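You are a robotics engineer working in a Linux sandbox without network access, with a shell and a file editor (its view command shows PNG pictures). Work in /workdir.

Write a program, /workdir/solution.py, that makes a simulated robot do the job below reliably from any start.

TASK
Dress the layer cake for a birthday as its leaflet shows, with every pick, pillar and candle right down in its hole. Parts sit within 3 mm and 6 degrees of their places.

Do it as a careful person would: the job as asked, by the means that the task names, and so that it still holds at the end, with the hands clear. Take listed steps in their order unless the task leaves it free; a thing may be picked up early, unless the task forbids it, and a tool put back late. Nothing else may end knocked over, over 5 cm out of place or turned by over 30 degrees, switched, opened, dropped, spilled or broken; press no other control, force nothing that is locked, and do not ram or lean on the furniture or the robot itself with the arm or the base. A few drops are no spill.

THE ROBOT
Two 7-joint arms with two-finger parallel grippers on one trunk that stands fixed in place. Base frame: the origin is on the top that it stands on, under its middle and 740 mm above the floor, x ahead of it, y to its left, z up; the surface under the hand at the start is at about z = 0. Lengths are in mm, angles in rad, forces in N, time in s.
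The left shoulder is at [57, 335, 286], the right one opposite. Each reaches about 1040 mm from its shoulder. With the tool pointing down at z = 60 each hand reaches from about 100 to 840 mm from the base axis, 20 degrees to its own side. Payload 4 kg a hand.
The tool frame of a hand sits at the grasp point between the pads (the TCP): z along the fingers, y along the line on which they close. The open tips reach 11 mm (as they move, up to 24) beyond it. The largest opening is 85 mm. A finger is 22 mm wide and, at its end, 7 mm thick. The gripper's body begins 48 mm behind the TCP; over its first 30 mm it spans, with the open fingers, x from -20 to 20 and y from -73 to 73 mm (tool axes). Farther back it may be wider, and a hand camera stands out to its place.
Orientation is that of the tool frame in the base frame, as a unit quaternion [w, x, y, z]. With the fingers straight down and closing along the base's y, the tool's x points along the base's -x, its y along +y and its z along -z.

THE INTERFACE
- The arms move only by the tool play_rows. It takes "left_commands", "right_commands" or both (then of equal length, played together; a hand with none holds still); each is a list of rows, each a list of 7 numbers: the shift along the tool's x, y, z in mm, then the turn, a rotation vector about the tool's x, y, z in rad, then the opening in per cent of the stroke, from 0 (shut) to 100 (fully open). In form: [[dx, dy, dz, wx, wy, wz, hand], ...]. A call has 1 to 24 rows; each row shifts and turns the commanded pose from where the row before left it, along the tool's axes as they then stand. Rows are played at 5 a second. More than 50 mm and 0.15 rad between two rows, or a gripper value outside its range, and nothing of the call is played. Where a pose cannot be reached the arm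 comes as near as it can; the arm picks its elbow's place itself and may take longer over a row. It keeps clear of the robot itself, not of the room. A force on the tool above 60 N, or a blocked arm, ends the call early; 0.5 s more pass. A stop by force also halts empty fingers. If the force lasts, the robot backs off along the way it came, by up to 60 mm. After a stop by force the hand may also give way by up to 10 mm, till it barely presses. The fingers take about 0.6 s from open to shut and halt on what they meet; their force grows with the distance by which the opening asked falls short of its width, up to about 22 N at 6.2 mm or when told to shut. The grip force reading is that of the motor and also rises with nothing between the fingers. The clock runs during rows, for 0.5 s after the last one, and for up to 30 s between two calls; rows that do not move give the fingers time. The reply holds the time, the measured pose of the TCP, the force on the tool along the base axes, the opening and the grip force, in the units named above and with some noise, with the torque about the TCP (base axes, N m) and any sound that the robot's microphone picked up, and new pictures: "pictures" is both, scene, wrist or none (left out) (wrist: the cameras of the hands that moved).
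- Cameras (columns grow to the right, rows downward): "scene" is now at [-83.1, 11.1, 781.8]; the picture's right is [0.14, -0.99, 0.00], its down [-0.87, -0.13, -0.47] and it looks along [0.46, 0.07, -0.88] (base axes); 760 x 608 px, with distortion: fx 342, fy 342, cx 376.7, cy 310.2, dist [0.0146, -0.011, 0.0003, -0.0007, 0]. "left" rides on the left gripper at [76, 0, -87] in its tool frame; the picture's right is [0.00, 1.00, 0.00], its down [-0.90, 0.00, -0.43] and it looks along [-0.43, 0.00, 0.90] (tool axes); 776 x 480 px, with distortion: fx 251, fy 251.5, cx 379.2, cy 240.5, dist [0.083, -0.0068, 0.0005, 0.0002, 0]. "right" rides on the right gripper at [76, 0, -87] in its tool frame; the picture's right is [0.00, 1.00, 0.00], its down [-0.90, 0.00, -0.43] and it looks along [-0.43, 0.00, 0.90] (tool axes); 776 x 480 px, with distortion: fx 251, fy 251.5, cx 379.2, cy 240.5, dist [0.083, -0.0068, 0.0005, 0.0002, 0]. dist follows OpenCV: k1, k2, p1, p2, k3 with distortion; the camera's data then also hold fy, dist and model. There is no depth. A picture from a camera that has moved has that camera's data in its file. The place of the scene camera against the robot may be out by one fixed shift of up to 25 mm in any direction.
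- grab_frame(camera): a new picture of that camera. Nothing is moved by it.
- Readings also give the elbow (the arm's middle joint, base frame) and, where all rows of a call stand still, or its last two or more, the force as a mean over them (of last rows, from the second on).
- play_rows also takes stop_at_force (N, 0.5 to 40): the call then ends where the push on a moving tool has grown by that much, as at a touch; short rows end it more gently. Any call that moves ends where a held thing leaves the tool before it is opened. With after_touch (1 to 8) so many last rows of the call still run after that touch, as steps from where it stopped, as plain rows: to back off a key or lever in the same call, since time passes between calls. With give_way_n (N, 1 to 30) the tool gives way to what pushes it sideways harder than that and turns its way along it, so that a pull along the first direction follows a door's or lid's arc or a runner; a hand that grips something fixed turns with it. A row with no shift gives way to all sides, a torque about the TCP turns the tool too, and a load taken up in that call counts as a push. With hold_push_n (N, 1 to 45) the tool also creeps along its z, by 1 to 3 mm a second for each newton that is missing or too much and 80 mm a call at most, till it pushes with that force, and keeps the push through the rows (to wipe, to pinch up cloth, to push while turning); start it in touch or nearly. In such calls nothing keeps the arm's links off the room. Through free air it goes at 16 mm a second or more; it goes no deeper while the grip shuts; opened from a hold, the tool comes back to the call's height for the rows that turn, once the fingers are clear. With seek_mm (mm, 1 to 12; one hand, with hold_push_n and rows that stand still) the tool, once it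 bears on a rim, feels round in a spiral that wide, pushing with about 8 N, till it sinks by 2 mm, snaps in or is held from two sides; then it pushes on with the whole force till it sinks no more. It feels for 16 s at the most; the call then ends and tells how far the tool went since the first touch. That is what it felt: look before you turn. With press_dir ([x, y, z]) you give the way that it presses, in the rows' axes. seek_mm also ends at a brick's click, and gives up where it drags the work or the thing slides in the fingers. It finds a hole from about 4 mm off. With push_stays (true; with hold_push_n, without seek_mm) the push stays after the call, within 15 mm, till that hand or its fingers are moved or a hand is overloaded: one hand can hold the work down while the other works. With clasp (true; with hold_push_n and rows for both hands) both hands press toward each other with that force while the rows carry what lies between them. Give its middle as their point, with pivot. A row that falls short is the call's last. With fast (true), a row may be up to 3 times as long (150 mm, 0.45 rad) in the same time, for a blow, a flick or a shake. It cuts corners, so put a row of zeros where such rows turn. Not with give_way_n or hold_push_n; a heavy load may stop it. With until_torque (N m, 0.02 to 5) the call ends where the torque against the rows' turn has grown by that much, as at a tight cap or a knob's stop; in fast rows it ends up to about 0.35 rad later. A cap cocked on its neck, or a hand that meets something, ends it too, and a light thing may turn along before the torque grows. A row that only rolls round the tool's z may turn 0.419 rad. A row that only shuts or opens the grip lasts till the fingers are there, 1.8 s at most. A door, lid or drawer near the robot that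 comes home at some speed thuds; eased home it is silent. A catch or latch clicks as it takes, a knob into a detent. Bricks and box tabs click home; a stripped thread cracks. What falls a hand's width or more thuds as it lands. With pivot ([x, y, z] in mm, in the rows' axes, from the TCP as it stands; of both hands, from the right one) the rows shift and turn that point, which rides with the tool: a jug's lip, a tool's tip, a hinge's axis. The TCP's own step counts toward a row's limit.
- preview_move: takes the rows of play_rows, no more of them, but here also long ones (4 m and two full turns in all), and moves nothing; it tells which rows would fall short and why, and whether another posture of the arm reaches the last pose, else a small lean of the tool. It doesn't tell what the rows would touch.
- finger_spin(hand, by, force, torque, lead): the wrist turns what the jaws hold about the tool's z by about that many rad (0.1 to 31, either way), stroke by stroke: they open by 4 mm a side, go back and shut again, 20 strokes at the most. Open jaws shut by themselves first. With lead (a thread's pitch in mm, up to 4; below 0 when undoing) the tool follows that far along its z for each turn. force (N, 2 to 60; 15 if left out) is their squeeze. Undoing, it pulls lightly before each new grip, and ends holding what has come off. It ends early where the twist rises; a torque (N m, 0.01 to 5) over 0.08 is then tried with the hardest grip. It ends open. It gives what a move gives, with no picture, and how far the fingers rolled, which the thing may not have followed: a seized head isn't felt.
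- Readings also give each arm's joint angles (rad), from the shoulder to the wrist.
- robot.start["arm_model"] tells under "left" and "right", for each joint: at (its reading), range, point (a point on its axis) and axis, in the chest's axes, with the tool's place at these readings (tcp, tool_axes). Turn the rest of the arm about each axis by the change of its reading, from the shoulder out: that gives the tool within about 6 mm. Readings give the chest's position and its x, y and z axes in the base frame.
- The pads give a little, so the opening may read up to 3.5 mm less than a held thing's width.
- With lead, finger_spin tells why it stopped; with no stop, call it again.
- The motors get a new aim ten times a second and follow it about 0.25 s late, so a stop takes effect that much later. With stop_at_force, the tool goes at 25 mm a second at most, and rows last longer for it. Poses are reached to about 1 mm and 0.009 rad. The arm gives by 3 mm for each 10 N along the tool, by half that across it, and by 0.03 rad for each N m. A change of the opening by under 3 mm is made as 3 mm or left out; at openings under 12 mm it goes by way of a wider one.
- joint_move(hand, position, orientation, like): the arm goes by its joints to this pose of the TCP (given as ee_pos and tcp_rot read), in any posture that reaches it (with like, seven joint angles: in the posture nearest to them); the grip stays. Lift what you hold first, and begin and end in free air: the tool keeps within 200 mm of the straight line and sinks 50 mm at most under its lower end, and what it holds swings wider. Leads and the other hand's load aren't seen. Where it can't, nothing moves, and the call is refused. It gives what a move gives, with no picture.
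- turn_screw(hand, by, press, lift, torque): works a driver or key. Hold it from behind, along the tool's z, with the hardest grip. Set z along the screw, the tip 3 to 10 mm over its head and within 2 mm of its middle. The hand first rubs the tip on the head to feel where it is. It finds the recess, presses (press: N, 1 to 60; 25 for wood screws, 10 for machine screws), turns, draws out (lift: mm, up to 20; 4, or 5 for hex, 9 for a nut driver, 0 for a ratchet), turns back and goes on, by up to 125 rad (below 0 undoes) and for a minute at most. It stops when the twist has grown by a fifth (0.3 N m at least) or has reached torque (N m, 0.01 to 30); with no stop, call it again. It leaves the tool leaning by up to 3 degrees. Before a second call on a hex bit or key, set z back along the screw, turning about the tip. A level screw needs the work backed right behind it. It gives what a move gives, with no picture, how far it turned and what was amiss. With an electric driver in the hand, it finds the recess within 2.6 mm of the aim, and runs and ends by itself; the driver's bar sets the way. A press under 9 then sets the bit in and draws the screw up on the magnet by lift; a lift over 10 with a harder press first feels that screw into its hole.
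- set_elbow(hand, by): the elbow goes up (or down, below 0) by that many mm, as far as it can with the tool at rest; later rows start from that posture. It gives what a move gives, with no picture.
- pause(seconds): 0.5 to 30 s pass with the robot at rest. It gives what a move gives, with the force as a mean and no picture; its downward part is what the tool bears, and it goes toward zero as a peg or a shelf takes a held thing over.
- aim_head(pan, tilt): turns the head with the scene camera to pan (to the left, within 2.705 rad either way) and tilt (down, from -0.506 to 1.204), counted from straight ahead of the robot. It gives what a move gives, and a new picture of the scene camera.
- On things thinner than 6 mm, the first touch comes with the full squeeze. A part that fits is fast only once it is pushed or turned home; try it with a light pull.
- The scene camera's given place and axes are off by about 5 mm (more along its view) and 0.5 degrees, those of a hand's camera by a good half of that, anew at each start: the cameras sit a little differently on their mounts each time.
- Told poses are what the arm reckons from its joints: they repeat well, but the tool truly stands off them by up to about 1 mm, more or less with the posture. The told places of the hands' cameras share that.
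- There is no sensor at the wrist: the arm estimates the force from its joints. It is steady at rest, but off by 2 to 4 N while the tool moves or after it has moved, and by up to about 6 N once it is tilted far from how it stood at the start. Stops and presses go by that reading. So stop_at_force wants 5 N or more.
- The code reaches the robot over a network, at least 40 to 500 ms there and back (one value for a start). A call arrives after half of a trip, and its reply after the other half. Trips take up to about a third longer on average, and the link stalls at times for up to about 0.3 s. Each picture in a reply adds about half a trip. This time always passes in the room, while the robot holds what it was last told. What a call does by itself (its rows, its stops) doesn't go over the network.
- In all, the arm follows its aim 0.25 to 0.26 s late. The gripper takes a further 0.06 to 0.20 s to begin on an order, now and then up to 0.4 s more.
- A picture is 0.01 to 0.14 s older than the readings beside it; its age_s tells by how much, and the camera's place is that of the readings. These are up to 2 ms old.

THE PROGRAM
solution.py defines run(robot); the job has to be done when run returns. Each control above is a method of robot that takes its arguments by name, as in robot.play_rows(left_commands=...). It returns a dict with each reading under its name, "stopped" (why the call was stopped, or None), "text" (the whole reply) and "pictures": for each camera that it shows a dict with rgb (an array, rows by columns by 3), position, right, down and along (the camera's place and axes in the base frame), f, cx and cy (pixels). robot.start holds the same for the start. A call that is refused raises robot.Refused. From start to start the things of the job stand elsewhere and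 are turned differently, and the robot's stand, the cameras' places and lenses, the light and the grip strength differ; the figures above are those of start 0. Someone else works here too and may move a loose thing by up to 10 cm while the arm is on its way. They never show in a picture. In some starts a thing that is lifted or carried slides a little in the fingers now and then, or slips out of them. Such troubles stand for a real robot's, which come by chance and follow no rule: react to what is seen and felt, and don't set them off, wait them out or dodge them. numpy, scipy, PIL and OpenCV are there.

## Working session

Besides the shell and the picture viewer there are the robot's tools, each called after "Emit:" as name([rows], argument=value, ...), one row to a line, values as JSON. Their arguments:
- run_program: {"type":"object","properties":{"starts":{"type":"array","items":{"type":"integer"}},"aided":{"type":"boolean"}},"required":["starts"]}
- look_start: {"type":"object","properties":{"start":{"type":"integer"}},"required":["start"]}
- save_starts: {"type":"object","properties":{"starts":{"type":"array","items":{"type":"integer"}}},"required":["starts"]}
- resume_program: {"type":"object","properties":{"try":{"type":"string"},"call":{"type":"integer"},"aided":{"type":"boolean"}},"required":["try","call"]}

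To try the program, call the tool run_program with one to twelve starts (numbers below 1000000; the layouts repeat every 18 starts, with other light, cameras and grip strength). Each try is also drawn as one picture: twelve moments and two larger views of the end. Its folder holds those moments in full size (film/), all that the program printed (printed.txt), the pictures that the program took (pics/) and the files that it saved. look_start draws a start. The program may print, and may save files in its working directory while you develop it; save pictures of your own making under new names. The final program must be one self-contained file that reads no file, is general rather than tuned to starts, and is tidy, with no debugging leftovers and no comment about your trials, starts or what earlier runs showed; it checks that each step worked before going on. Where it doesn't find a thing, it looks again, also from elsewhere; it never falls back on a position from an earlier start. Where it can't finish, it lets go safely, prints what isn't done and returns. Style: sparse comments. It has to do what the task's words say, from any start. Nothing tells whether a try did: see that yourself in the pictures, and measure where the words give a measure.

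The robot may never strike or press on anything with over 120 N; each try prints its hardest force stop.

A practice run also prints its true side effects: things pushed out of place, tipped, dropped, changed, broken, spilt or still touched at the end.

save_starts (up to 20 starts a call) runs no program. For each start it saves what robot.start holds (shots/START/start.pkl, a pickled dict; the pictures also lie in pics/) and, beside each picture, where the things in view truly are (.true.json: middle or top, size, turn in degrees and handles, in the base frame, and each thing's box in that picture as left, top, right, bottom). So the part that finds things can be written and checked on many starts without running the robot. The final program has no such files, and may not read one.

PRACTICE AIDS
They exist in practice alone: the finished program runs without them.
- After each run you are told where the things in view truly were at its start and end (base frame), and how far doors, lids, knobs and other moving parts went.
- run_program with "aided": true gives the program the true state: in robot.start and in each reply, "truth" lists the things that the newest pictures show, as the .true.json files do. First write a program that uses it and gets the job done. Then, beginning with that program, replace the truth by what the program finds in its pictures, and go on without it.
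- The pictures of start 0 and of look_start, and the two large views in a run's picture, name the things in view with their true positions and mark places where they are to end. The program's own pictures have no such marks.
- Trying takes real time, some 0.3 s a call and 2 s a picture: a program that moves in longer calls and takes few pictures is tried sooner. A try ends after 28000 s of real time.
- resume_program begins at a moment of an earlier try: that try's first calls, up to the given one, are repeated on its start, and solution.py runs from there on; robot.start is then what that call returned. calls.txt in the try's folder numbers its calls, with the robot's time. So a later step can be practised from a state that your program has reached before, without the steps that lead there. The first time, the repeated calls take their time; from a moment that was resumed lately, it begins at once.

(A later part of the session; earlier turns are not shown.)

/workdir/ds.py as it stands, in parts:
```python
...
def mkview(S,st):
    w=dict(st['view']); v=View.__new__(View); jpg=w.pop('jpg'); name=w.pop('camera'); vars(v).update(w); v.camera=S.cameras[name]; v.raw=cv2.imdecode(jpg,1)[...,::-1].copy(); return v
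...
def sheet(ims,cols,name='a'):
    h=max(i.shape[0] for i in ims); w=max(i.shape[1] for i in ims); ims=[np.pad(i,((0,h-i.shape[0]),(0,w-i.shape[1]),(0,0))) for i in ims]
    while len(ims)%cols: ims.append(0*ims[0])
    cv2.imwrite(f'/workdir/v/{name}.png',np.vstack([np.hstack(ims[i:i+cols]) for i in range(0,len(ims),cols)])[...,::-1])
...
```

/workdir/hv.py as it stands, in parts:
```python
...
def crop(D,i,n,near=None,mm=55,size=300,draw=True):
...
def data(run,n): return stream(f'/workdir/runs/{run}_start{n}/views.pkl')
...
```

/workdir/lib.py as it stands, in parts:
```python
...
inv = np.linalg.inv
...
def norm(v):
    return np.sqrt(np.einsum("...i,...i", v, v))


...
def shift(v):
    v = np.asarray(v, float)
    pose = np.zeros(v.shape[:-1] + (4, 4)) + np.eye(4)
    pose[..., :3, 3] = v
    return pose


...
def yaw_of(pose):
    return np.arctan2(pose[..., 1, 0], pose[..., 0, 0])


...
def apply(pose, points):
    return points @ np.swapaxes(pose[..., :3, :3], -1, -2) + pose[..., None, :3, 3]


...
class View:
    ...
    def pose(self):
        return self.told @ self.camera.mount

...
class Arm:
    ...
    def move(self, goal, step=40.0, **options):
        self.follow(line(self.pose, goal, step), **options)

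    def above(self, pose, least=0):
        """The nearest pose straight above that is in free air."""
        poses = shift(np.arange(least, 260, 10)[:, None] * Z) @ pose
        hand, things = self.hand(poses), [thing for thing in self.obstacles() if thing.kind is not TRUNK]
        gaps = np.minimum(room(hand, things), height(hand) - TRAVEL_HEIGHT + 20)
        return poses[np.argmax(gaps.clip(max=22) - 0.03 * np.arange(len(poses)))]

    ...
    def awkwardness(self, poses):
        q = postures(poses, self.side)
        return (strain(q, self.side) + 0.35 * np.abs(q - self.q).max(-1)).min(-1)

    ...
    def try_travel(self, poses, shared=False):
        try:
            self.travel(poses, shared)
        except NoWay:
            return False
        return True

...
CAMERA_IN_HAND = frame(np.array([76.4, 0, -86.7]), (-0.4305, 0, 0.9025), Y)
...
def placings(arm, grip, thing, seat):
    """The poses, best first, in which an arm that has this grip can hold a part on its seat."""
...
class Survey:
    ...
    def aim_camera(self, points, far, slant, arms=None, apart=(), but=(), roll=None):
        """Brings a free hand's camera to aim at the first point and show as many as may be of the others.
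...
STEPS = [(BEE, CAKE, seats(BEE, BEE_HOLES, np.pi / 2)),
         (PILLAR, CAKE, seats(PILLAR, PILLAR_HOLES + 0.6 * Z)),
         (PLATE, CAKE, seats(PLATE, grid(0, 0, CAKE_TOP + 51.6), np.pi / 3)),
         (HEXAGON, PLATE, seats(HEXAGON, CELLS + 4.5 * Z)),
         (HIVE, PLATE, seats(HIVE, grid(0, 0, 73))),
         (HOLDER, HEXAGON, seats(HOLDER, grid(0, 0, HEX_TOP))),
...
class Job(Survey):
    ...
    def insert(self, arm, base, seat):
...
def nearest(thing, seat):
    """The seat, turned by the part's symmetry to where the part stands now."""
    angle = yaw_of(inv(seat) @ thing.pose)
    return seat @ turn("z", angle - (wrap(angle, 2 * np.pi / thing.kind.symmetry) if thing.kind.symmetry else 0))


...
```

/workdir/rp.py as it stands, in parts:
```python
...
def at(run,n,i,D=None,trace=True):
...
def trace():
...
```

```bash
cd /workdir && awk '$1>=690 && $1<=1520' runs/025_start30/log.txt | grep -v -E 'cand|settle|refit|side off|cake 0' | cut -c1-220 | head -120
```

```text
 692 344  92   seated 0.60 n 46 at [213.1  23.5  76.6] yaw -45 tilt 1 TRUE [ 0.9 -0.5 -1.6] yaw 135.0 tilt 0
 692 344  92   off [-0.3 -0.4  0.3] [0.5 0.3 0.3]
 694 346  93 == bee at [482.3  38.7   8. ] yaw -105 tilt 90 TRUE [0.7 0.3 0. ] yaw 75.0 tilt 90
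 711 351  94   push bee left [ 0.2 -0.3 -0.9] [ 0. 84.  0.]
 732 360  95 !!  the bee can't be gripped where it is
 735 363  96   explore [487.  99.   9.] ['bee']
 740 366  98 == bee at [498.9  85.9   8. ] yaw -154 tilt 90 TRUE [ 0.1 -0.9  0. ] yaw 26.0 tilt 90
 753 370  99   plan right hand over w 4 gap 10.1 [-0. -0. -1.] [-9.8  0.  17.4] [ 1. -0.  0.]
 774 383 101   closed 4.0 [-0.1 -0.1  0.6] [-0.1 -0.2  0.8] at [496.9  87.4   8. ] yaw -154 tilt 90 TRUE [ 2.1 -2.4  0. ] yaw 26.0 tilt 90
 786 388 103   grip bee match 0.60 (0.63) n 98 d [-0.5 -0.4 -0.5] [-0.4 -1.4  1.3] w 4.0
 790 390 105   grip bee match 0.61 (0.64) n 98 d [-0.1 -0.4 -0.6] [-1.7 -2.1  1.5] w 4.0
 798 395 105   taken 16.4 [-0.7  0.3 -1.5] [ 1.4  0.2 -0.5] at [463.3  82.1 205.9] yaw 156 tilt 93 TRUE [ 0.7 -2.1 -0.9] yaw -22.0 tilt 89
 815 401 106 !!  there is no place to look from
 830 407 108 !!  there is no place to look from
 845 413 110 !!  there is no place to look from
 869 422 111 !!  the bee has to be gripped anew
 872 424 112   explore [481. 156.   8.] ['bee']
 879 427 114 == bee at [477.6 137.4   8. ] yaw -161 tilt 90 TRUE [ 0.4 -1.4  0. ] yaw -160.0 tilt 90
 893 431 115   plan right hand over w 4 gap 10.1 [-0. -0. -1.] [-9.8  0.  17.4] [ 1. -0.  0.]
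 910 441 117   closed 4.0 [ 0.3  0.7 -0.2] [ 0.9  0.6 -0.7] at [475.5 138.6   8. ] yaw -160 tilt 90 TRUE [ 2.5 -2.6  0. ] yaw -161.0 tilt 90
 934 451 119   grip bee match 0.61 (0.64) n 92 d [-1.   0.3 -0.3] [-2.5  0.  -0.5] w 4.0
 938 453 121   grip bee match 0.63 (0.66) n 93 d [ 0.1  0.3 -0.2] [-1.2 -0.7 -0.4] w 4.0
 944 457 121   taken 15.9 [-0.3  0.8  0.5] [ 2.   0.  -0.3] at [409.8 214.2 260.2] yaw 173 tilt 59 TRUE [ 0.2 -1.2 -1.2] yaw 172.0 tilt 60
 961 463 122 !!  there is no place to look from
 977 469 124 !!  there is no place to look from
 991 475 126 !!  there is no place to look from
1014 484 127 !!  the bee has to be gripped anew
1016 486 128   explore [475. 111.   8.] ['bee']
1020 489 130 == bee at [360.7 224.3   8. ] yaw 98 tilt 90
1036 493 131   push pillar right [-0.1 -0.1 -1. ] [ 80.6 -80.6   0. ]
1056 500 132 !!  the bee can't be gripped where it is
1062 503 133   explore [379. 120.  87.] ['bee', 'pillar']
1068 506 135 == bee at [433.6 153.1   8. ] yaw 148 tilt 90
1081 509 136   push pillar left [ 0.1 -0.6 -0.8] [ 41.7 -41.7   0. ]
1085 511 137   anew bee [568. 135.  14.] 0.36 -> 0.42 d [-0.1 -0.1  0. ] [-0.   0.  -0.8]
1100 516 137 !!  the bee can't be gripped where it is
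1105 519 138   explore [487. 132.   9.] ['bee', 'pillar']
1111 522 140   anew bee [568. 135.  14.] 0.42 -> 0.50 d [-0.   1.9 -6. ] [-77.9  45.7 -14. ]
1111 522 140 == bee at [474.6 120.6   8. ] yaw 120 tilt 90
1117 524 141   anew bee [568. 137.   8.] 0.50 -> 0.37 d [ 0.  -0.3 -0. ] [ 0.   0.  -2.5]
1121 525 141   plan right hand over w 4 gap 10.2 [-0.  0. -1.] [-9.8  0.  17.4] [ 1. -0.  0.]
1124 527 142   anew bee [568. 136.   8.] 0.37 -> 0.50 d [-0.2  0.2 -0. ] [0.  0.  1.3]
1129 529 143   anew bee [567. 137.   8.] 0.50 -> 0.55 d [-0.3  0.4 -2.2] [7.1 8.4 0.9]
1140 536 143   closed 4.0 [-0.1 -0.5  0.3] [0.9 1.3 2.4] at [474.4 120.8   8. ] yaw 120 tilt 90
1150 541 145   grip bee match 0.58 (0.60) n 98 d [ 0.6 -0.7  0.3] [-1.   0.8  1.4] w 4.0
1155 543 147   grip bee match 0.60 (0.63) n 97 d [-0.1 -0.8 -0.6] [-1.  -1.9  1.5] w 4.0
1160 546 147   taken 15.9 [-0.4  1.1  0. ] [ 0.7 -0.7  0.5] at [464.4 204.  200.7] yaw 166 tilt 75
1178 552 148 !!  there is no place to look from
1193 558 150 !!  there is no place to look from
1208 564 152 !!  there is no place to look from
1233 573 153 !!  the bee has to be gripped anew
1235 575 154   explore [454. 132.   8.] ['bee']
1244 579 156   anew bee [567. 137.   6.] 0.55 -> 0.59 d [-0. -0. -0.] [-0.   0.   0.1]
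1244 579 156 == bee at [425.4 176.1   8. ] yaw -107 tilt 90
1251 581 157   anew bee [567. 137.   6.] 0.59 -> 0.58 d [-0. -0. -0.] [-0.  0.  0.]
1255 582 157   plan right hand over w 4 gap 3.3 [-0.1  0.  -1. ] [-2.4  0.  17.8] [1.  0.  0.1]
1259 584 158   anew bee [567. 137.   6.] 0.58 -> 0.58 d [ 0. -0. -0.] [-0.  0.  0.]
1263 586 159   anew bee [567. 137.   6.] 0.58 -> 0.58 d [-0.  0. -0.] [-0.  0. -0.]
1274 593 159   closed 4.0 [0.3 0.1 0.1] [1.  0.5 0.4] at [424.9 176.2   8. ] yaw -106 tilt 90
1289 599 161   grip bee match 0.58 (0.61) n 102 d [-0.4 -0.2  0.9] [-3.9  1.  -1.1] w 4.0
1293 601 163   grip bee match 0.58 (0.61) n 106 d [ 0.1 -0.1  0.2] [ 0.2  1.  -0.5] w 4.0
1299 604 163   taken 15.9 [-0.5  0.4  0.1] [ 1.   1.4 -0.4] at [456.2 186.4 285. ] yaw -170 tilt 61
1320 612 164 !!  there is no place to look from
1326 614 164 GAVE UP there is no place to look from
1345 622 168   grip bee match 0.64 (0.69) n 64 d [1.1 0.2 0.7] [-2.5 -0.2 -0. ] w 15.9
1348 624 170   grip bee match 0.65 (0.70) n 63 d [ 0.3  0.3 -0.1] [-2.3  0.1 -0. ] w 15.9
1359 632 170   tip at [367.7  63.6 107.2] yaw 75 tilt 0
1387 657 170    felt -0.4 [-2.1 -1.2 -0.6 -1.5 -1.5 -1.8 -1.7 -2.  -2.2 -2.1 -2.3 -1.9 -2.2 -1.3 -2.3 -1.8 -0.8 -1.1 -2.2 -2.6 -1.6 -1.7 -1.5 -1. ] [-0.3 -1.   2.1] [ 1.  -0.3 -1.3] None
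1392 660 172   seated 0.63 n 58 at [368.   64.1  76.8] yaw 76 tilt 2
1392 660 172   off [ 0.1 -0.   0.1] [-1.8 -0.5  1.1]
1394 662 173 == bee at [567.1 137.1   5.8] yaw -129 tilt 79 TRUE [ 2.9 -1.1  0.2] yaw 51.0 tilt 79
1412 666 174   push bee right [ 0.3  0.1 -0.9] [ 21.7 -81.1   0. ]
1429 672 175 !!  the bee can't be gripped where it is
1434 675 176   explore [577.  78.   8.] ['bee']
1441 678 178 == bee at [595.   65.    5.8] yaw -122 tilt 79 TRUE [-0.  -0.   0.2] yaw 58.0 tilt 79
1456 682 179   push bee right [ 0.6 -0.5 -0.7] [ 41.7 -41.7   0. ]
1473 688 180 !!  the bee can't be gripped where it is
1478 691 181   explore [616.  42.   8.] ['bee']
1485 694 183 == bee at [625.6  32.5   8. ] yaw -130 tilt 90 TRUE [-0.6 -0.5  0. ] yaw 50.0 tilt 90
1498 697 184   plan left hand over w 4 gap 6.0 [-0.1 -0.3 -1. ] [-12.6   0.   23.1] [ 1.  -0.  -0.1]
1505 701 186   anew bee [626.  32.   8.] 0.00 -> 0.00 
1505 701 186   lost bee [625.7  32.3   8. ]
1505 701 186 !!  the bee is not where it was
1507 703 187   explore [535.  60.   8.] ['bee']
1512 706 189   explore [451. 192.   8.] ['bee']
1517 709 191   explore [199. 171.  87.] ['bee']
```

```bash
cd /workdir && awk '$1>=785 && $1<=1030' runs/025_start27/log.txt | grep -v -E 'settle|side off|cake 0' | cut -c1-200 | head -90; python - <<'E'
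import sys; sys.path.insert(0,'/workdir'); sys.path.insert(0,'/workdir/t')
from hv import *
D=data('025',27)
sheet([crop(D,i,27,np.array([346,298,8.]),70,300,True) for i in (124,125,126,128,129,130,131,132,133,225)],5)
E
```

```text
 786 465 125   refit bee match 0.73 n 30 vote 0.06 shown 1.00 d [1.5 0.1 0. ] [-0. -0. -3.]
 786 465 125   anew bee [333. 299.  10.] 0.39 -> 0.35 d [-0.  0.  0.] [-0. -0.  0.]
 786 465 125   refit rack match 0.68 n 109 vote 0.80 shown 0.99 d [ 1.3 -0.6 -0. ] [ 0.  -0.   0.1]
 788 467 126   refit bee match 0.78 n 31 vote 0.05 shown 1.00 d [-0.1 -0.   0. ] [-0.  -0.  -0.2]
 788 467 126   anew bee [333. 299.  10.] 0.41 -> 0.36 d [-0.  0.  0.] [-0. -0.  0.]
 788 467 126   refit rack match 0.70 n 108 vote 0.80 shown 0.99 d [-0.1 -0.1 -0. ] [ 0.  -0.   0.1]
 810 469 126   push bee left [-0.3 -0.2 -0.9] [34.  0.  0.]
 812 471 127   refit bee match 0.73 n 34 vote 0.15 shown 1.00 d [ 0.5 -0.3  0. ] [0.  0.  0.9]
 812 471 127   anew bee [333. 299.  10.] 0.44 -> 0.38 d [0.1 0.  0. ] [0.  0.  0.1]
 812 471 127   refit rack match 0.66 n 101 vote 0.90 shown 0.94 d [ 0.2  0.2 -0. ] [-0.   0.  -0.1]
 826 478 127 !!  the bee can't be gripped where it is
 833 482 128   explore [391. 273.   8.] ['bee']
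 840 486 130   explore [235. 312.   8.] ['bee']
 851 490 132   cand bee 0.43 [347. 298.  10.] 0.34
 851 490 132 == bee at [346.7 297.9   9.5] yaw -0 tilt 70 TRUE [-1.7  0.1 -0.5] yaw 0.0 tilt 70
 856 493 133   refit bee match 0.81 n 53 vote 0.67 shown 1.00 d [-0.7  0.4 -0. ] [-0.   0.   0.8]
 856 493 133   refit rack match 0.67 n 84 vote 0.75 shown 0.74 d [-0.3  0.2 -0. ] [ 0.  -0.  -0.1]
 869 495 133   push bee left [-0.3 -0.2 -0.9] [-98.7  57.    0. ]
 870 497 134   refit bee match 0.78 n 13 vote -0.40 shown 0.56 d [ 0.7 -0.1 -0. ] [ 0.   0.  -2.2]
 870 497 134   lost bee [346.2 298.2   9.5]
 870 497 134 !!  the bee is not where it was
 871 499 135   explore [358. 306.   8.] ['bee']
 880 503 137   cand bee 0.3 [344. 298.  14.] 0.0
 880 503 137   explore [352. 138.  51.] ['bee']
 884 506 139   explore [493. 369.   8.] ['bee']
 891 509 141   explore [214. 282.   8.] ['bee']
 895 512 143   explore [ 238. -396.    8.] ['bee']
 914 517 145   explore [280.  60.  87.] ['bee']
 920 521 147   explore [ 430. -228.    8.] ['bee']
 925 524 149   anew holder [ 422. -325.    8.] 0.45 -> 0.64 d [ 0.7  1.5 -0. ] [ 0.  -0.   8.7]
 925 524 149   explore [ 103. -492.    8.] ['bee']
 929 527 151   explore [19. 60.  8.] ['bee']
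 935 530 153   explore [595. 153.   8.] ['bee']
 944 534 155   explore [  31. -195.    8.] ['bee']
 955 538 157   explore [358. 300.   9.] ['bee']
 974 543 159   explore [376. 237.  51.] ['bee']
 983 547 161   explore [ 529. -489.    8.] ['bee']
 988 550 163   explore [178. 450.   8.] ['bee']
1003 555 165   explore [ 241. -138.    8.] ['bee']
1017 559 167   cand bee 0.24 [254. -85.  75.] 0.99
1017 559 167 !!  no bee is to be seen
1022 562 168   explore [361. 303.   8.] ['bee']
```

View /workdir/v/a.png

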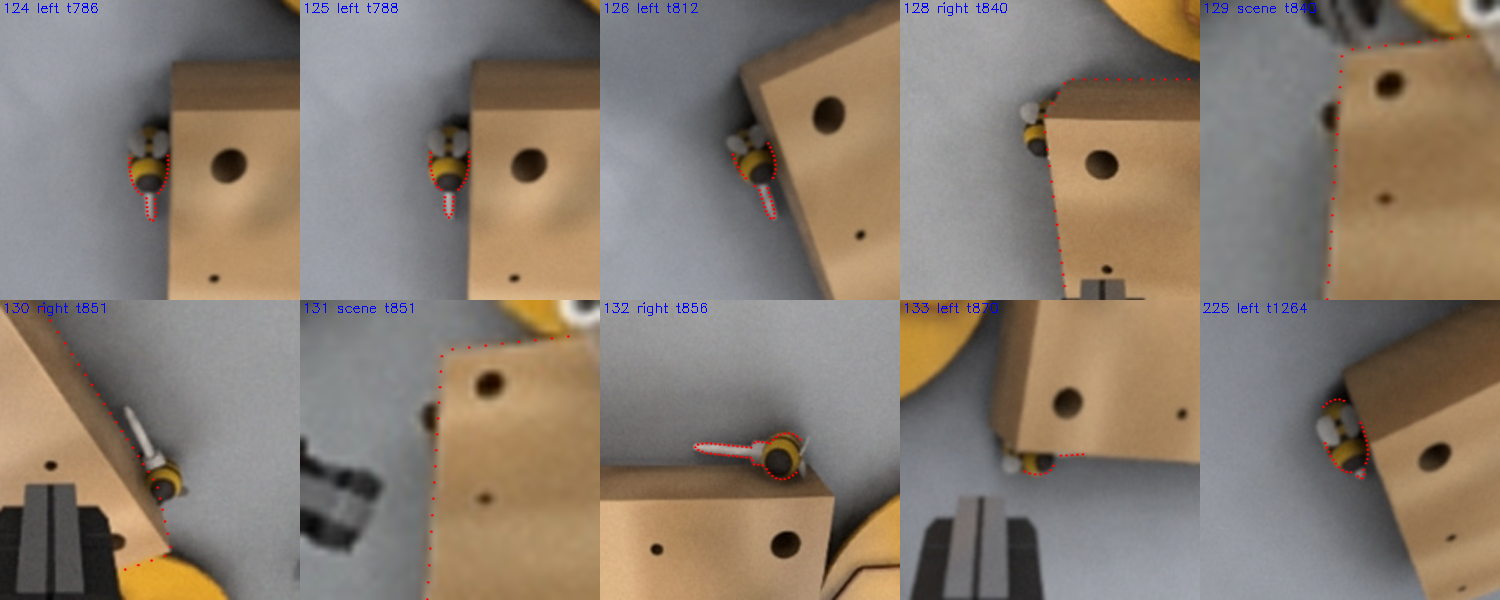

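```bash
cd /workdir && grep -B3 'lost bee' runs/025_start27/log.txt | cut -c1-170; grep -B4 'lost bee' runs/025_start33/log.txt runs/025_start34/log.txt | cut -c1-190; awk '$1>=1505 && $1<=1800' runs/025_start30/log.txt | grep -v -E 'settle|refit|side off|cake 0' | cut -c1-170 | head -40;  awk '$1>=430 && $1<=520' runs/025_start30/log.txt | grep -v -E 'settle|refit|side off|cake 0' | cut -c1-200 | head -40; grep -E '==|seated' runs/025_start30/log.txt | cut -c1-120 | head -24
```

```text
 856 493 133   refit rack match 0.67 n 84 vote 0.75 shown 0.74 d [-0.3  0.2 -0. ] [ 0.  -0.  -0.1]
 869 495 133   push bee left [-0.3 -0.2 -0.9] [-98.7  57.    0. ]
 870 497 134   refit bee match 0.78 n 13 vote -0.40 shown 0.56 d [ 0.7 -0.1 -0. ] [ 0.   0.  -2.2]
 870 497 134   lost bee [346.2 298.2   9.5]
--
1251 666 225 == bee at [346.5 298.2   9.5] yaw -0 tilt 70 TRUE [-1.5 -0.2 -0.5] yaw 0.0 tilt 70
1264 670 226   refit bee match 0.69 n 29 vote -0.54 shown 1.00 d [-0.2 -0.  -0. ] [ 0.   0.  -0.2]
1264 670 226   anew bee [346. 298.  10.] 0.39 -> 0.18 d [ -1.4 -15.1  -3.7] [76.6 55.4 73.1]
1264 670 226   lost bee [346.4 298.1   9.5]
--
1468 765 279   refit rack match 0.68 n 85 vote 0.70 shown 0.81 d [-0.  -0.4  0. ] [-0. -0. -0.]
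1479 766 279   push bee left [-0.3 -0.2 -0.9] [-98.7  57.    0. ]
1481 768 280   refit bee match 0.77 n 13 vote -0.42 shown 0.78 d [-0.1 -0.1  0. ] [ 0.  0. -2.]
1481 768 280   lost bee [346.4 298.    9.5]
--
1662 855 326 == bee at [346.5 297.5   9.5] yaw -1 tilt 70 TRUE [-1.5  0.5 -0.5] yaw 0.0 tilt 70
1669 857 327   refit bee match 0.77 n 33 vote -0.40 shown 1.00 d [ 0.2  0.7 -0. ] [ 0.   0.  -0.3]
1669 857 327   anew bee [347. 298.  10.] 0.46 -> 0.15 d [-7.4 -8.4 -1.5] [86.8 28.6 30.1]
1669 857 327   lost bee [346.6 298.2   9.5]
--
2120 1062 438   refit rack match 0.67 n 98 vote 0.46 shown 0.94 d [ 0.3 -0.4  0. ] [ 0.  -0.   0.1]
2137 1065 438   push bee left [-0.3 -0.2 -0.9] [-98.7  57.    0. ]
2139 1067 439   refit bee match 0.70 n 14 vote -0.65 shown 0.88 d [-0.3  1.3  0. ] [ 0.   0.  -0.3]
2139 1067 439   lost bee [346.5 296.8   9. ]
--
2307 1146 482   refit rack match 0.56 n 68 vote 0.52 shown 0.73 d [-0.1  1.  -0. ] [ 0.   0.  -0.1]
2319 1148 482   push bee left [-0.3 -0.2 -0.9] [-98.7  57.    0. ]
2321 1150 483   refit bee match 0.74 n 13 vote -0.40 shown 0.56 d [ 0.5  0.1 -0. ] [ 0.   0.  -0.7]
2321 1150 483   lost bee [346.1 297.9   9.5]
runs/025_start33/log.txt- 758 454 139   refit bee match 0.53 n 46 vote 0.60 shown 1.00 d [-2.  -0.9  0. ] [-0.  -0.   7.1]
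runs/025_start33/log.txt- 758 454 139   refit rack match 0.48 n 59 vote 0.53 shown 0.64 d [-0.2  0.3 -0. ] [0.  0.  0.3]
runs/025_start33/log.txt- 761 456 140   refit bee match 0.72 n 57 vote 0.24 shown 1.00 d [ 0.9 -0.3 -0. ] [-0.  -0.   1.7]
runs/025_start33/log.txt- 761 456 140   anew bee [148. 402.  39.] 0.54 -> 0.03 d [0. 0. 0.] [-0.  0.  0.]
runs/025_start33/log.txt: 761 456 140   lost bee [148.4 401.9  39. ]
--
runs/025_start34/log.txt- 764 483 112 == bee at [111.  165.9   5.8] yaw 128 tilt 79
runs/025_start34/log.txt- 776 486 112   plan right hand over w 4 gap 6.0 [-0.  0. -1.] [-11.1   0.   24.1] [ 1.   0.  -0.2]
runs/025_start34/log.txt- 779 488 113   refit bee match 0.01 n 51 vote -0.98 shown 1.00 d [-0.6  0.7  0. ] [0. 0. 0.]
runs/025_start34/log.txt- 779 488 113   anew bee [111. 166.   6.] 0.00 -> 0.00 
runs/025_start34/log.txt: 779 488 113   lost bee [111.  165.9   5.8]
1505 701 186   anew bee [626.  32.   8.] 0.00 -> 0.00 
1505 701 186   lost bee [625.7  32.3   8. ]
1505 701 186 !!  the bee is not where it was
1507 703 187   explore [535.  60.   8.] ['bee']
1512 706 189   explore [451. 192.   8.] ['bee']
1517 709 191   explore [199. 171.  87.] ['bee']
1523 712 193   cand bee 0.27 [190. 112.  75.] 1.0
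1523 712 193   cand bee 0.21 [250. 178. 100.] -1.0
1523 712 193   cand bee 0.2 [188. 113. 100.] -1.0
1523 712 193   explore [499. 327.  51.] ['bee']
1529 715 195   explore [-155.  -63.    8.] ['bee']
1542 721 197   explore [ 118. -354.    8.] ['bee']
1556 724 199   anew hive [  31. -232.   17.] 0.63 -> 0.73 d [ 0.1 -0.   0. ] [-0.  -0.   1.4]
1556 724 199   explore [649.  90.   9.] ['bee']
1567 727 201   explore [262. -93.   8.] ['bee']
1574 730 203   explore [595.   0.   8.] ['bee']
1582 733 205   explore [-56. 141.   8.] ['bee']
1588 736 207   explore [466.   0.   8.] ['bee']
1596 739 209   explore [   7. -303.    8.] ['bee']
1615 744 211   explore [526. 438.   8.] ['bee']
1623 747 213   explore [187. 432.   8.] ['bee']
1629 750 215   explore [ 52. -45.   8.] ['bee']
1645 754 217   explore [466. 210.   8.] ['bee']
1654 757 219 == bee at [539.7 347.6   9.5] yaw 70 tilt 70
1662 760 220   plan left hand over w 4 gap 3.8 [-0.1  0.  -1. ] [-10.6  -0.   25.6] [ 0.9  0.  -0.3]
1680 771 222   closed 4.0 [ 0.3 -0.4 -0. ] [-0.2 -0.9 -0.9] at [539.6 347.4   9.5] yaw 71 tilt 70
1702 777 224   grip bee match 0.54 (0.58) n 64 d [-1.4  0.3 -0.5] [-7.8 -2.2  3.2] w 3.6
1706 779 226   grip bee match 0.56 (0.60) n 74 d [-0.4  0.3 -0.2] [-4.3 -1.5  2.5] w 3.6
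1712 782 226   taken 15.9 [-0.8  0.6  0.4] [1.9 0.1 0.3] at [460.   61.9 255.3] yaw -145 tilt 30 TRUE [-0.   0.1 -1.3] yaw -144.0 tilt 26
1733 791 229   grip bee match 0.57 (0.61) n 78 d [ 1.2  0.  -0.7] [ 0.5  1.6 -0. ] w 15.9
1744 799 229   tip at [343.2 153.4 107.8] yaw -45 tilt 0 TRUE [ 0.8 -0.4 -1.8] yaw 135.0 tilt 3
1773 824 229    free [ 0.4  1.4  1.4  0.3  0.8  0.8  0.4  0.4  0.5  0.4  0.3 -0.2  1.2  0.7  1.6  1.   0.   1.   2.   1.4  0.9  0.7  0.7  0.7  1.2] [1.  1.2 1.2] [ 0.3 -0
1778 827 231   seated 0.63 n 58 at [343.5 153.7  76.3] yaw 135 tilt 1 TRUE [ 1.5 -0.7 -1.3] yaw 135.0 tilt 0
1778 827 231   off [ 0.  -0.1 -0.5] [ 1.4 -0.   0.2]
1778 828 232 == pillar at [513.   63.5  10.9] yaw 32 tilt 91 TRUE [ 1.  -2.5  0.1] yaw -56.0 tilt 92
1787 830 232   plan left hand over w 12 gap 10.5 [-0.1 -0.1 -1. ] [-13.4   0.   15.4] [ 1.  -0.   0.2]
 431 204  64   tip at [189.  112.3 108.8] yaw 75 tilt 0
 460 229  64    free [ 0.1  0.7  0.5  0.5 -0.8 -0.8 -0.3  0.2 -0.4 -0.3  0.7  1.1  4.7  0.7  2.   1.1  0.1  1.1  1.6  1.5  2.2  0.5  0.8  0.4  0.3] [1.5 0.9 0.3] [-0.4  0.3 -0.9]
 464 232  66   seated 0.56 n 60 at [190.2 112.8  76.5] yaw -111 tilt 2 TRUE [ 0.8  0.2 -1.5] yaw 75.0 tilt 0
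 464 232  66   off [-0.3  0.7 -0.6] [-1.2  0.9 -6.1]
 464 232  66 !!  the bee does not sit in its place
 490 242  69   seated 0.57 n 68 at [189.6 112.3  76.3] yaw -105 tilt 2
 490 242  69   off [ 0.3  0.1 -0.7] [-1.  -1.1  0.5]
 490 243  70 == bee at [288.5 399.3   5.8] yaw 13 tilt 79 TRUE [-0.5  1.7  0.2] yaw -168.0 tilt 79
 502 247  71   push bee right [-0.3  0.5 -0.8] [17.  29.4  0. ]
 519 254  72 !!  the bee can't be gripped where it is
 145  58  30 == bee at [540.4 347.9   9.5] yaw 71 tilt 70 TRUE [-2.4 -1.9 -0.5] yaw 71.0 tilt 70
 176  71  34 == bee at [380.2 371.    8. ] yaw 52 tilt 90
 291 139  46   seated 0.61 n 49 at [253.6 177.5  76.9] yaw -165 tilt 1
 293 141  47 == bee at [289.5 399.    5.8] yaw 12 tilt 79 TRUE [-0.5  2.   0.2] yaw -169.0 tilt 79
 344 163  52 == bee at [343.1 444.3   5.8] yaw -4 tilt 79
 464 232  66   seated 0.56 n 60 at [190.2 112.8  76.5] yaw -111 tilt 2 TRUE [ 0.8  0.2 -1.5] yaw 75.0 tilt 0
 490 242  69   seated 0.57 n 68 at [189.6 112.3  76.3] yaw -105 tilt 2
 490 243  70 == bee at [288.5 399.3   5.8] yaw 13 tilt 79 TRUE [-0.5  1.7  0.2] yaw -168.0 tilt 79
 529 260  75 == bee at [298.5 418.9   5.8] yaw 16 tilt 79 TRUE [-1.5  1.1  0.2] yaw -164.0 tilt 79
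 578 278  80 == bee at [312.7 407.3   8. ] yaw 14 tilt 90 TRUE [1.3 0.7 0. ] yaw -166.0 tilt 90
 692 344  92   seated 0.60 n 46 at [213.1  23.5  76.6] yaw -45 tilt 1 TRUE [ 0.9 -0.5 -1.6] yaw 135.0 tilt 0
 694 346  93 == bee at [482.3  38.7   8. ] yaw -105 tilt 90 TRUE [0.7 0.3 0. ] yaw 75.0 tilt 90
 740 366  98 == bee at [498.9  85.9   8. ] yaw -154 tilt 90 TRUE [ 0.1 -0.9  0. ] yaw 26.0 tilt 90
 879 427 114 == bee at [477.6 137.4   8. ] yaw -161 tilt 90 TRUE [ 0.4 -1.4  0. ] yaw -160.0 tilt 90
1020 489 130 == bee at [360.7 224.3   8. ] yaw 98 tilt 90
1068 506 135 == bee at [433.6 153.1   8. ] yaw 148 tilt 90
1111 522 140 == bee at [474.6 120.6   8. ] yaw 120 tilt 90
1244 579 156 == bee at [425.4 176.1   8. ] yaw -107 tilt 90
1392 660 172   seated 0.63 n 58 at [368.   64.1  76.8] yaw 76 tilt 2
1394 662 173 == bee at [567.1 137.1   5.8] yaw -129 tilt 79 TRUE [ 2.9 -1.1  0.2] yaw 51.0 tilt 79
1441 678 178 == bee at [595.   65.    5.8] yaw -122 tilt 79 TRUE [-0.  -0.   0.2] yaw 58.0 tilt 79
1485 694 183 == bee at [625.6  32.5   8. ] yaw -130 tilt 90 TRUE [-0.6 -0.5  0. ] yaw 50.0 tilt 90
1654 757 219 == bee at [539.7 347.6   9.5] yaw 70 tilt 70
1778 827 231   seated 0.63 n 58 at [343.5 153.7  76.3] yaw 135 tilt 1 TRUE [ 1.5 -0.7 -1.3] yaw 135.0 tilt 0
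```

```bash
cd /workdir && cat > t/q14.py <<'E'
import sys,time; sys.path.insert(0,'/workdir')
from rp import *
D=data('025',30); trace()
J=at('025',30,105,D)
print('leaflet',J.leaflet.pose[:3,3],np.degrees(yaw_of(J.leaflet.pose)),apply(inv(J.leaflet.pose),np.array([[712,-10,8.],[626,32,8],[567,137,8],[279,88,0],[368,64,78]])))
arm=next(a for a in J.arms if a.held); print(arm.name,arm.pose,arm.q,arm.other.pose[:3,3],arm.other.q)
own=mkview(J,D[105]); th=arm.held
seat=min(J.cake.pose@STEPS[0][2],key=lambda s:norm(s[:3,3]-th.centre)); print(seat[:3,3])
goal=nearest(th,seat)@inv(arm.grip); arm.move(shift(51*Z)@goal)
mouth=seat[:3,3]+26*Z
try: J.aim_camera(mouth + np.array([14, 5, 22, 32, 42])[:, None] * Z, 160, 56, apart=[own], but=[th])
except NoWay as e: print(e)
print([ (p[:3,0].round(2), arm.awkwardness(p).round(2)) for p in placings(arm,arm.grip,th,seat)])
E
python t/q14.py 2>&1 | cut -c1-250 | head -50
```

```text
leaflet [ 371.35 -102.86    0.32] -43.31225957442211 [[ 184.17  301.25    7.79]
 [  92.78  272.81    7.73]
 [ -22.18  308.74    7.66]
 [-198.12   75.53   -0.45]
 [-116.94  119.12   77.6 ]]
left [[ -0.97  -0.26  -0.   304.4 ]
 [ -0.26   0.97  -0.    -1.8 ]
 [  0.     0.    -1.   195.2 ]
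 [  0.     0.     0.     1.  ]] [ 0.34  0.52 -0.87  1.77  0.44  1.06  1.52] [ 378.9 -212.8  341.8] [ 0.22  0.07 -0.15  1.67  0.02  1.39  0.81]
[302.52  -0.17  51.28]
  FAIL right from [ 379. -213.  342.] [ 0.01 -0.01 -1.  ] to [432.  -0. 177.] [-0.57  0.   -0.82] True finds no way post False False room [17.15] [17.15] other [303.  -0. 160.] aim_camera slack 0.65
  FAIL right from [ 379. -213.  342.] [ 0.01 -0.01 -1.  ] to [403.   8. 158.] [-0.5   0.21 -0.84] True finds no way post False False room [17.15] [17.15] other [303.  -0. 160.] aim_camera slack 0.65
  FAIL right from [ 379. -213.  342.] [ 0.01 -0.01 -1.  ] to [425.  31. 181.] [-0.56 -0.04 -0.82] True finds no way post True True room [17.15 26.15] [17.15 26.15] other [303.  -0. 160.] aim_camera slack 0.65
  FAIL right from [ 379. -213.  342.] [ 0.01 -0.01 -1.  ] to [220.  69. 147.] [ 0.83 -0.08 -0.56] True finds no way post True True room [17.15 11.7 ] [17.15 11.7 ] other [303.  -0. 160.] aim_camera slack 0.65
  FAIL right from [ 379. -213.  342.] [ 0.01 -0.01 -1.  ] to [218.  65. 204.] [ 0.77 -0.47 -0.43] True finds no way post True True room [17.15 17.79] [17.15 17.79] other [303.  -0. 160.] aim_camera slack 0.65
there is no place to look from
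[(array([-0.97, -0.26, -0.  ]), np.float64(0.06)), (array([ 0.97,  0.26, -0.  ]), np.float64(1.12))]
```

```bash
cd /workdir && cat > t/q15.py <<'E'
import sys,time; sys.path.insert(0,'/workdir')
from rp import *
D=data('025',30)
def test(name,k,park=None):
    J=at('025',30,105,D)
    arm=next(a for a in J.arms if a.held); th=arm.held
    seat=min(J.cake.pose@STEPS[0][2],key=lambda s:norm(s[:3,3]-th.centre))
    if arm.name!=name:
        o=arm.other; o.held,o.grip,o.width,o.opening=th,arm.grip,arm.width,0; arm.held=None; arm=o
        J.robot.rep.__closure__
    goals=placings(arm,arm.grip,th,seat)
    if k>=len(goals): return print(name,k,'no goal')
    goal=goals[k]; t0=time.time()
    if not arm.try_travel(np.array([arm.above(goal,86),goal])): return print(name,k,'no travel')
    arm.move(shift(51*Z)@goal); mouth=seat[:3,3]+26*Z
    class V: eye=(arm.pose@CAMERA_IN_HAND)[:3,3]
    p0=arm.other.pose[:3,3].round()
    try: J.aim_camera(mouth + np.array([14, 5, 22, 32, 42])[:, None] * Z, 160, 56, apart=[V], but=[th]); print(name,k,'ok',p0,arm.other.pose[:3,3].round(),time.time()-t0)
    except NoWay as e: print(name,k,p0,e,time.time()-t0)
for name in('left','right'):
    for k in (0,1): test(name,k)
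E
python t/q15.py 2>&1 | cut -c1-250 | head -50; awk '$1>=3400 && $1<=3600' runs/025_start27/log.txt | grep -v -E 'settle|refit|side off|cake 0' | cut -c1-170 | head -30;  awk '$1>=2690 && $1<=2800 || $1>=3060 && $1<=3200' runs/025_start30/log.txt | grep -v -E 'settle|refit|side off|cake 0' | cut -c1-170 | head -50; awk '$1>=1160 && $1<=1230' runs/025_start34/log.txt | grep -v -E 'settle|refit|side off|cake 0' | cut -c1-170 | head
```

```text
left 0 [ 379. -213.  342.] there is no place to look from 0.7445578575134277
left 1 [ 379. -213.  342.] there is no place to look from 1.1080689430236816
right 0 ok [474. 180. 229.] [359.  69. 128.] 0.47315096855163574
right 1 ok [474. 180. 229.] [371.  82. 147.] 3.1044318675994873
3411 1860 646   grip holder match 0.66 (0.69) n 104 d [-1.4 -0.2  1.5] [ 0.5  0.2 -0.9] w 15.7
3413 1862 648   grip holder match 0.66 (0.69) n 103 d [-0.2 -0.3  0.4] [ 0.4 -0.2 -0.6] w 15.7
3421 1870 648   tip at [355.4 -76.5 191.4] yaw -163 tilt 0 TRUE [ 0.6 -0.5  0.6] yaw -76.0 tilt 1
3439 1891 648    free [ 0.7  0.7  0.2 -0.1  0.1  0.2  0.4  0.1  0.8  1.   0.7  1.1  1.1  1.1  1.1 -0.4  0.7  0.4  0.4  1.   1.9] [1.2 1.  1.9] [0.2 0.2 0.4]
3443 1894 650   seated 0.71 n 93 at [354.6 -77.  167.7] yaw -60 tilt 1 TRUE [ 0.4 -0.   1.3] yaw -75.0 tilt 0
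3443 1894 650   off [-0.  -0.3 -0.4] [-0.2  0.5 -0.7]
3444 1896 651 == holder at [ 422.8 -322.4    7.6] yaw 29 tilt 90 TRUE [-0.8  0.4  0.4] yaw 115.0 tilt 90
3451 1899 652   plan right hand over w 4 gap 15.0 [-0.2 -0.1 -1. ] [-2.1  0.  21. ] [ 1.  -0.  -0.3]
3464 1908 654   closed 4.1 [ 0.3 -0.7 -0.3] [-0.4  0.2 -1.2] at [ 420.9 -322.3    7.6] yaw -156 tilt 90 TRUE [1.1 1.3 0.4] yaw 115.0 tilt 90
3471 1911 654 !!  the left arm finds no way
3489 1914 655 !!  the left arm finds no way
3517 1923 656 !!  the holder has to be gripped anew
3519 1925 657   explore [ 373. -234.   35.] ['bee', 'holder']
3524 1928 659   cand holder 0.48 [ 465. -192.    8.] 0.0
3524 1928 659   cand holder 0.21 [ 471. -192.    8.] 0.0
3524 1928 659 == holder at [ 464.9 -192.2    7.6] yaw 16 tilt 90 TRUE [-0.9  0.2 -0.6] yaw 97.0 tilt 90
3535 1932 660   plan right hand over w 4 gap 6.0 [-0.  0. -1.] [-2.2  0.  17.5] [1. 0. 0.]
3548 1942 662   closed 3.5 [-0.2 -0.1  0.4] [1.9 0.  1.1] at [ 462.9 -192.5    7.6] yaw -172 tilt 90 TRUE [ 1.1  0.5 -0.6] yaw 97.0 tilt 90
3563 1949 664   grip holder match 0.57 (0.58) n 126 d [ 1.3 -0.2 -0.5] [0.6 2.3 0.3] w 3.5
3566 1951 666   grip holder match 0.60 (0.63) n 131 d [-0.2 -0.1  0.1] [ 2.  -0.7  0.1] w 3.5
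3570 1953 666   taken 15.7 [7.  1.9 2.1] [-0.7  1.3  1.5] at [424.9 150.8 236.3] yaw 69 tilt 75 TRUE [ 0.1  0.2 -0.3] yaw 143.0 tilt 75
3590 1962 669   grip holder match 0.53 (0.55) n 115 d [0.  0.1 0.8] [-0.3  1.3 -0.3] w 15.7
3592 1963 669   tip at [354.9  -7.6 190.5] yaw 1 tilt 0 TRUE [0.1 0.6 0.5] yaw 65.0 tilt 1
2705 1340 339   plan left hand over w 4 gap 6.0 [ 0.1  0.1 -1. ] [-3.3 -0.  18.9] [1. 0. 0.]
2718 1347 341   closed 3.6 [ 0.2  0.1 -0.2] [ 1.7 -0.7 -1.6] at [-113.2  -77.7    7.6] yaw -39 tilt 90 TRUE [0.2 0.7 0.4] yaw -129.0 tilt 90
2738 1354 343   grip holder match 0.46 (0.47) n 100 d [-6.7  0.1  0.4] [-0.9 -2.1  0.7] w 3.6
2738 1354 343 !!  the other hand can't get at the holder
2745 1357 344 !!  the other hand can't get at the holder
2762 1364 345 !!  the holder has to be gripped anew
2762 1365 346   explore [ 184. -180.   35.] ['bee', 'holder']
2776 1368 348   cand holder 0.32 [ 187. -181.   36.] -0.0
2776 1368 348   cand holder 0.29 [ 221. -167.   36.] 0.0
2776 1368 348   cand holder 0.25 [ 242. -116.   36.] 0.0
2776 1368 348   cand holder 0.24 [ 147. -188.   36.] 0.0
2776 1368 348   cand holder 0.24 [ 236. -125.   36.] 0.0
2776 1368 348   explore [532. 171.   7.] ['bee', 'holder']
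2787 1372 350   cand holder 0.63 [535. 171.   8.] -0.0
2787 1372 350 == holder at [535.4 170.6   7.6] yaw 1 tilt 90 TRUE [-0.4  0.4 -0.6] yaw -87.0 tilt 90
2797 1376 351   plan right hand over w 4 gap 15.0 [ 0.3  0.  -1. ] [-2.1  0.  21. ] [ 1.   0.  -0.3]
3086 1507 379   plan left hand over w 4 gap 1.6 [ 0.3 -0.2 -0.9] [ 1.8 -0.  20.2] [ 0.9  0.  -0.4]
3101 1515 381   closed 4.0 [ 0.1  0.1 -0.4] [ 1.3 -1.7 -0.9] at [ 204.8 -200.     7.6] yaw 155 tilt 90 TRUE [-0.8  1.   0.4] yaw -115.0 tilt 90
3105 1517 381 !!  the hands find no place to meet
3131 1523 384   grip holder match 0.46 (0.48) n 127 d [ 1.3 -0.2 -2.5] [ 0.3  2.6 -0.6] w 4.0
3131 1523 384 !!  the other hand can't get at the holder
3152 1531 385 !!  the holder has to be gripped anew
3152 1532 386   explore [ 175. -180.   35.] ['bee', 'holder']
3159 1535 388   cand holder 0.23 [ 242. -165.   35.] -0.0
3159 1535 388   cand holder 0.2 [ 244. -164.   35.] -0.0
3159 1535 388   explore [535.  99.   7.] ['bee', 'holder']
3180 1542 390   cand holder 0.6 [536.  93.   8.] 0.0
3180 1542 390 == holder at [535.9  93.2   7.6] yaw 166 tilt 90 TRUE [ 1.1 -0.2 -0.6] yaw 28.0 tilt 90
1165 755 166   plan right place w 22 gap 15.0 [-0.  0. -1.] [-0.   0.  94.3] [-0. -0. -1.]
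1178 767 168   closed 19.2 [ 0.8 -0.  -0.2] [-0.5 -0.3 -0.1] at [358.5 261.1  50. ] yaw 12 tilt 0 TRUE [-1.5 -0.1  0. ] yaw -90.0 tilt 0
1186 772 169 !!  there is no place to look from
1211 781 173   grip pillar match 0.59 (0.60) n 168 d [-1.1 -0.5  1.5] [-0.   0.2 -0.1] w 19.2
1213 783 175   grip pillar match 0.58 (0.60) n 167 d [ 0.4 -0.3  0.2] [-0.1  0.  -0.2] w 19.2
1216 786 175   tip at [314.5  25.6 125.7] yaw -13 tilt 0 TRUE [-1.5 -0.6  1.3] yaw -116.0 tilt 0
```

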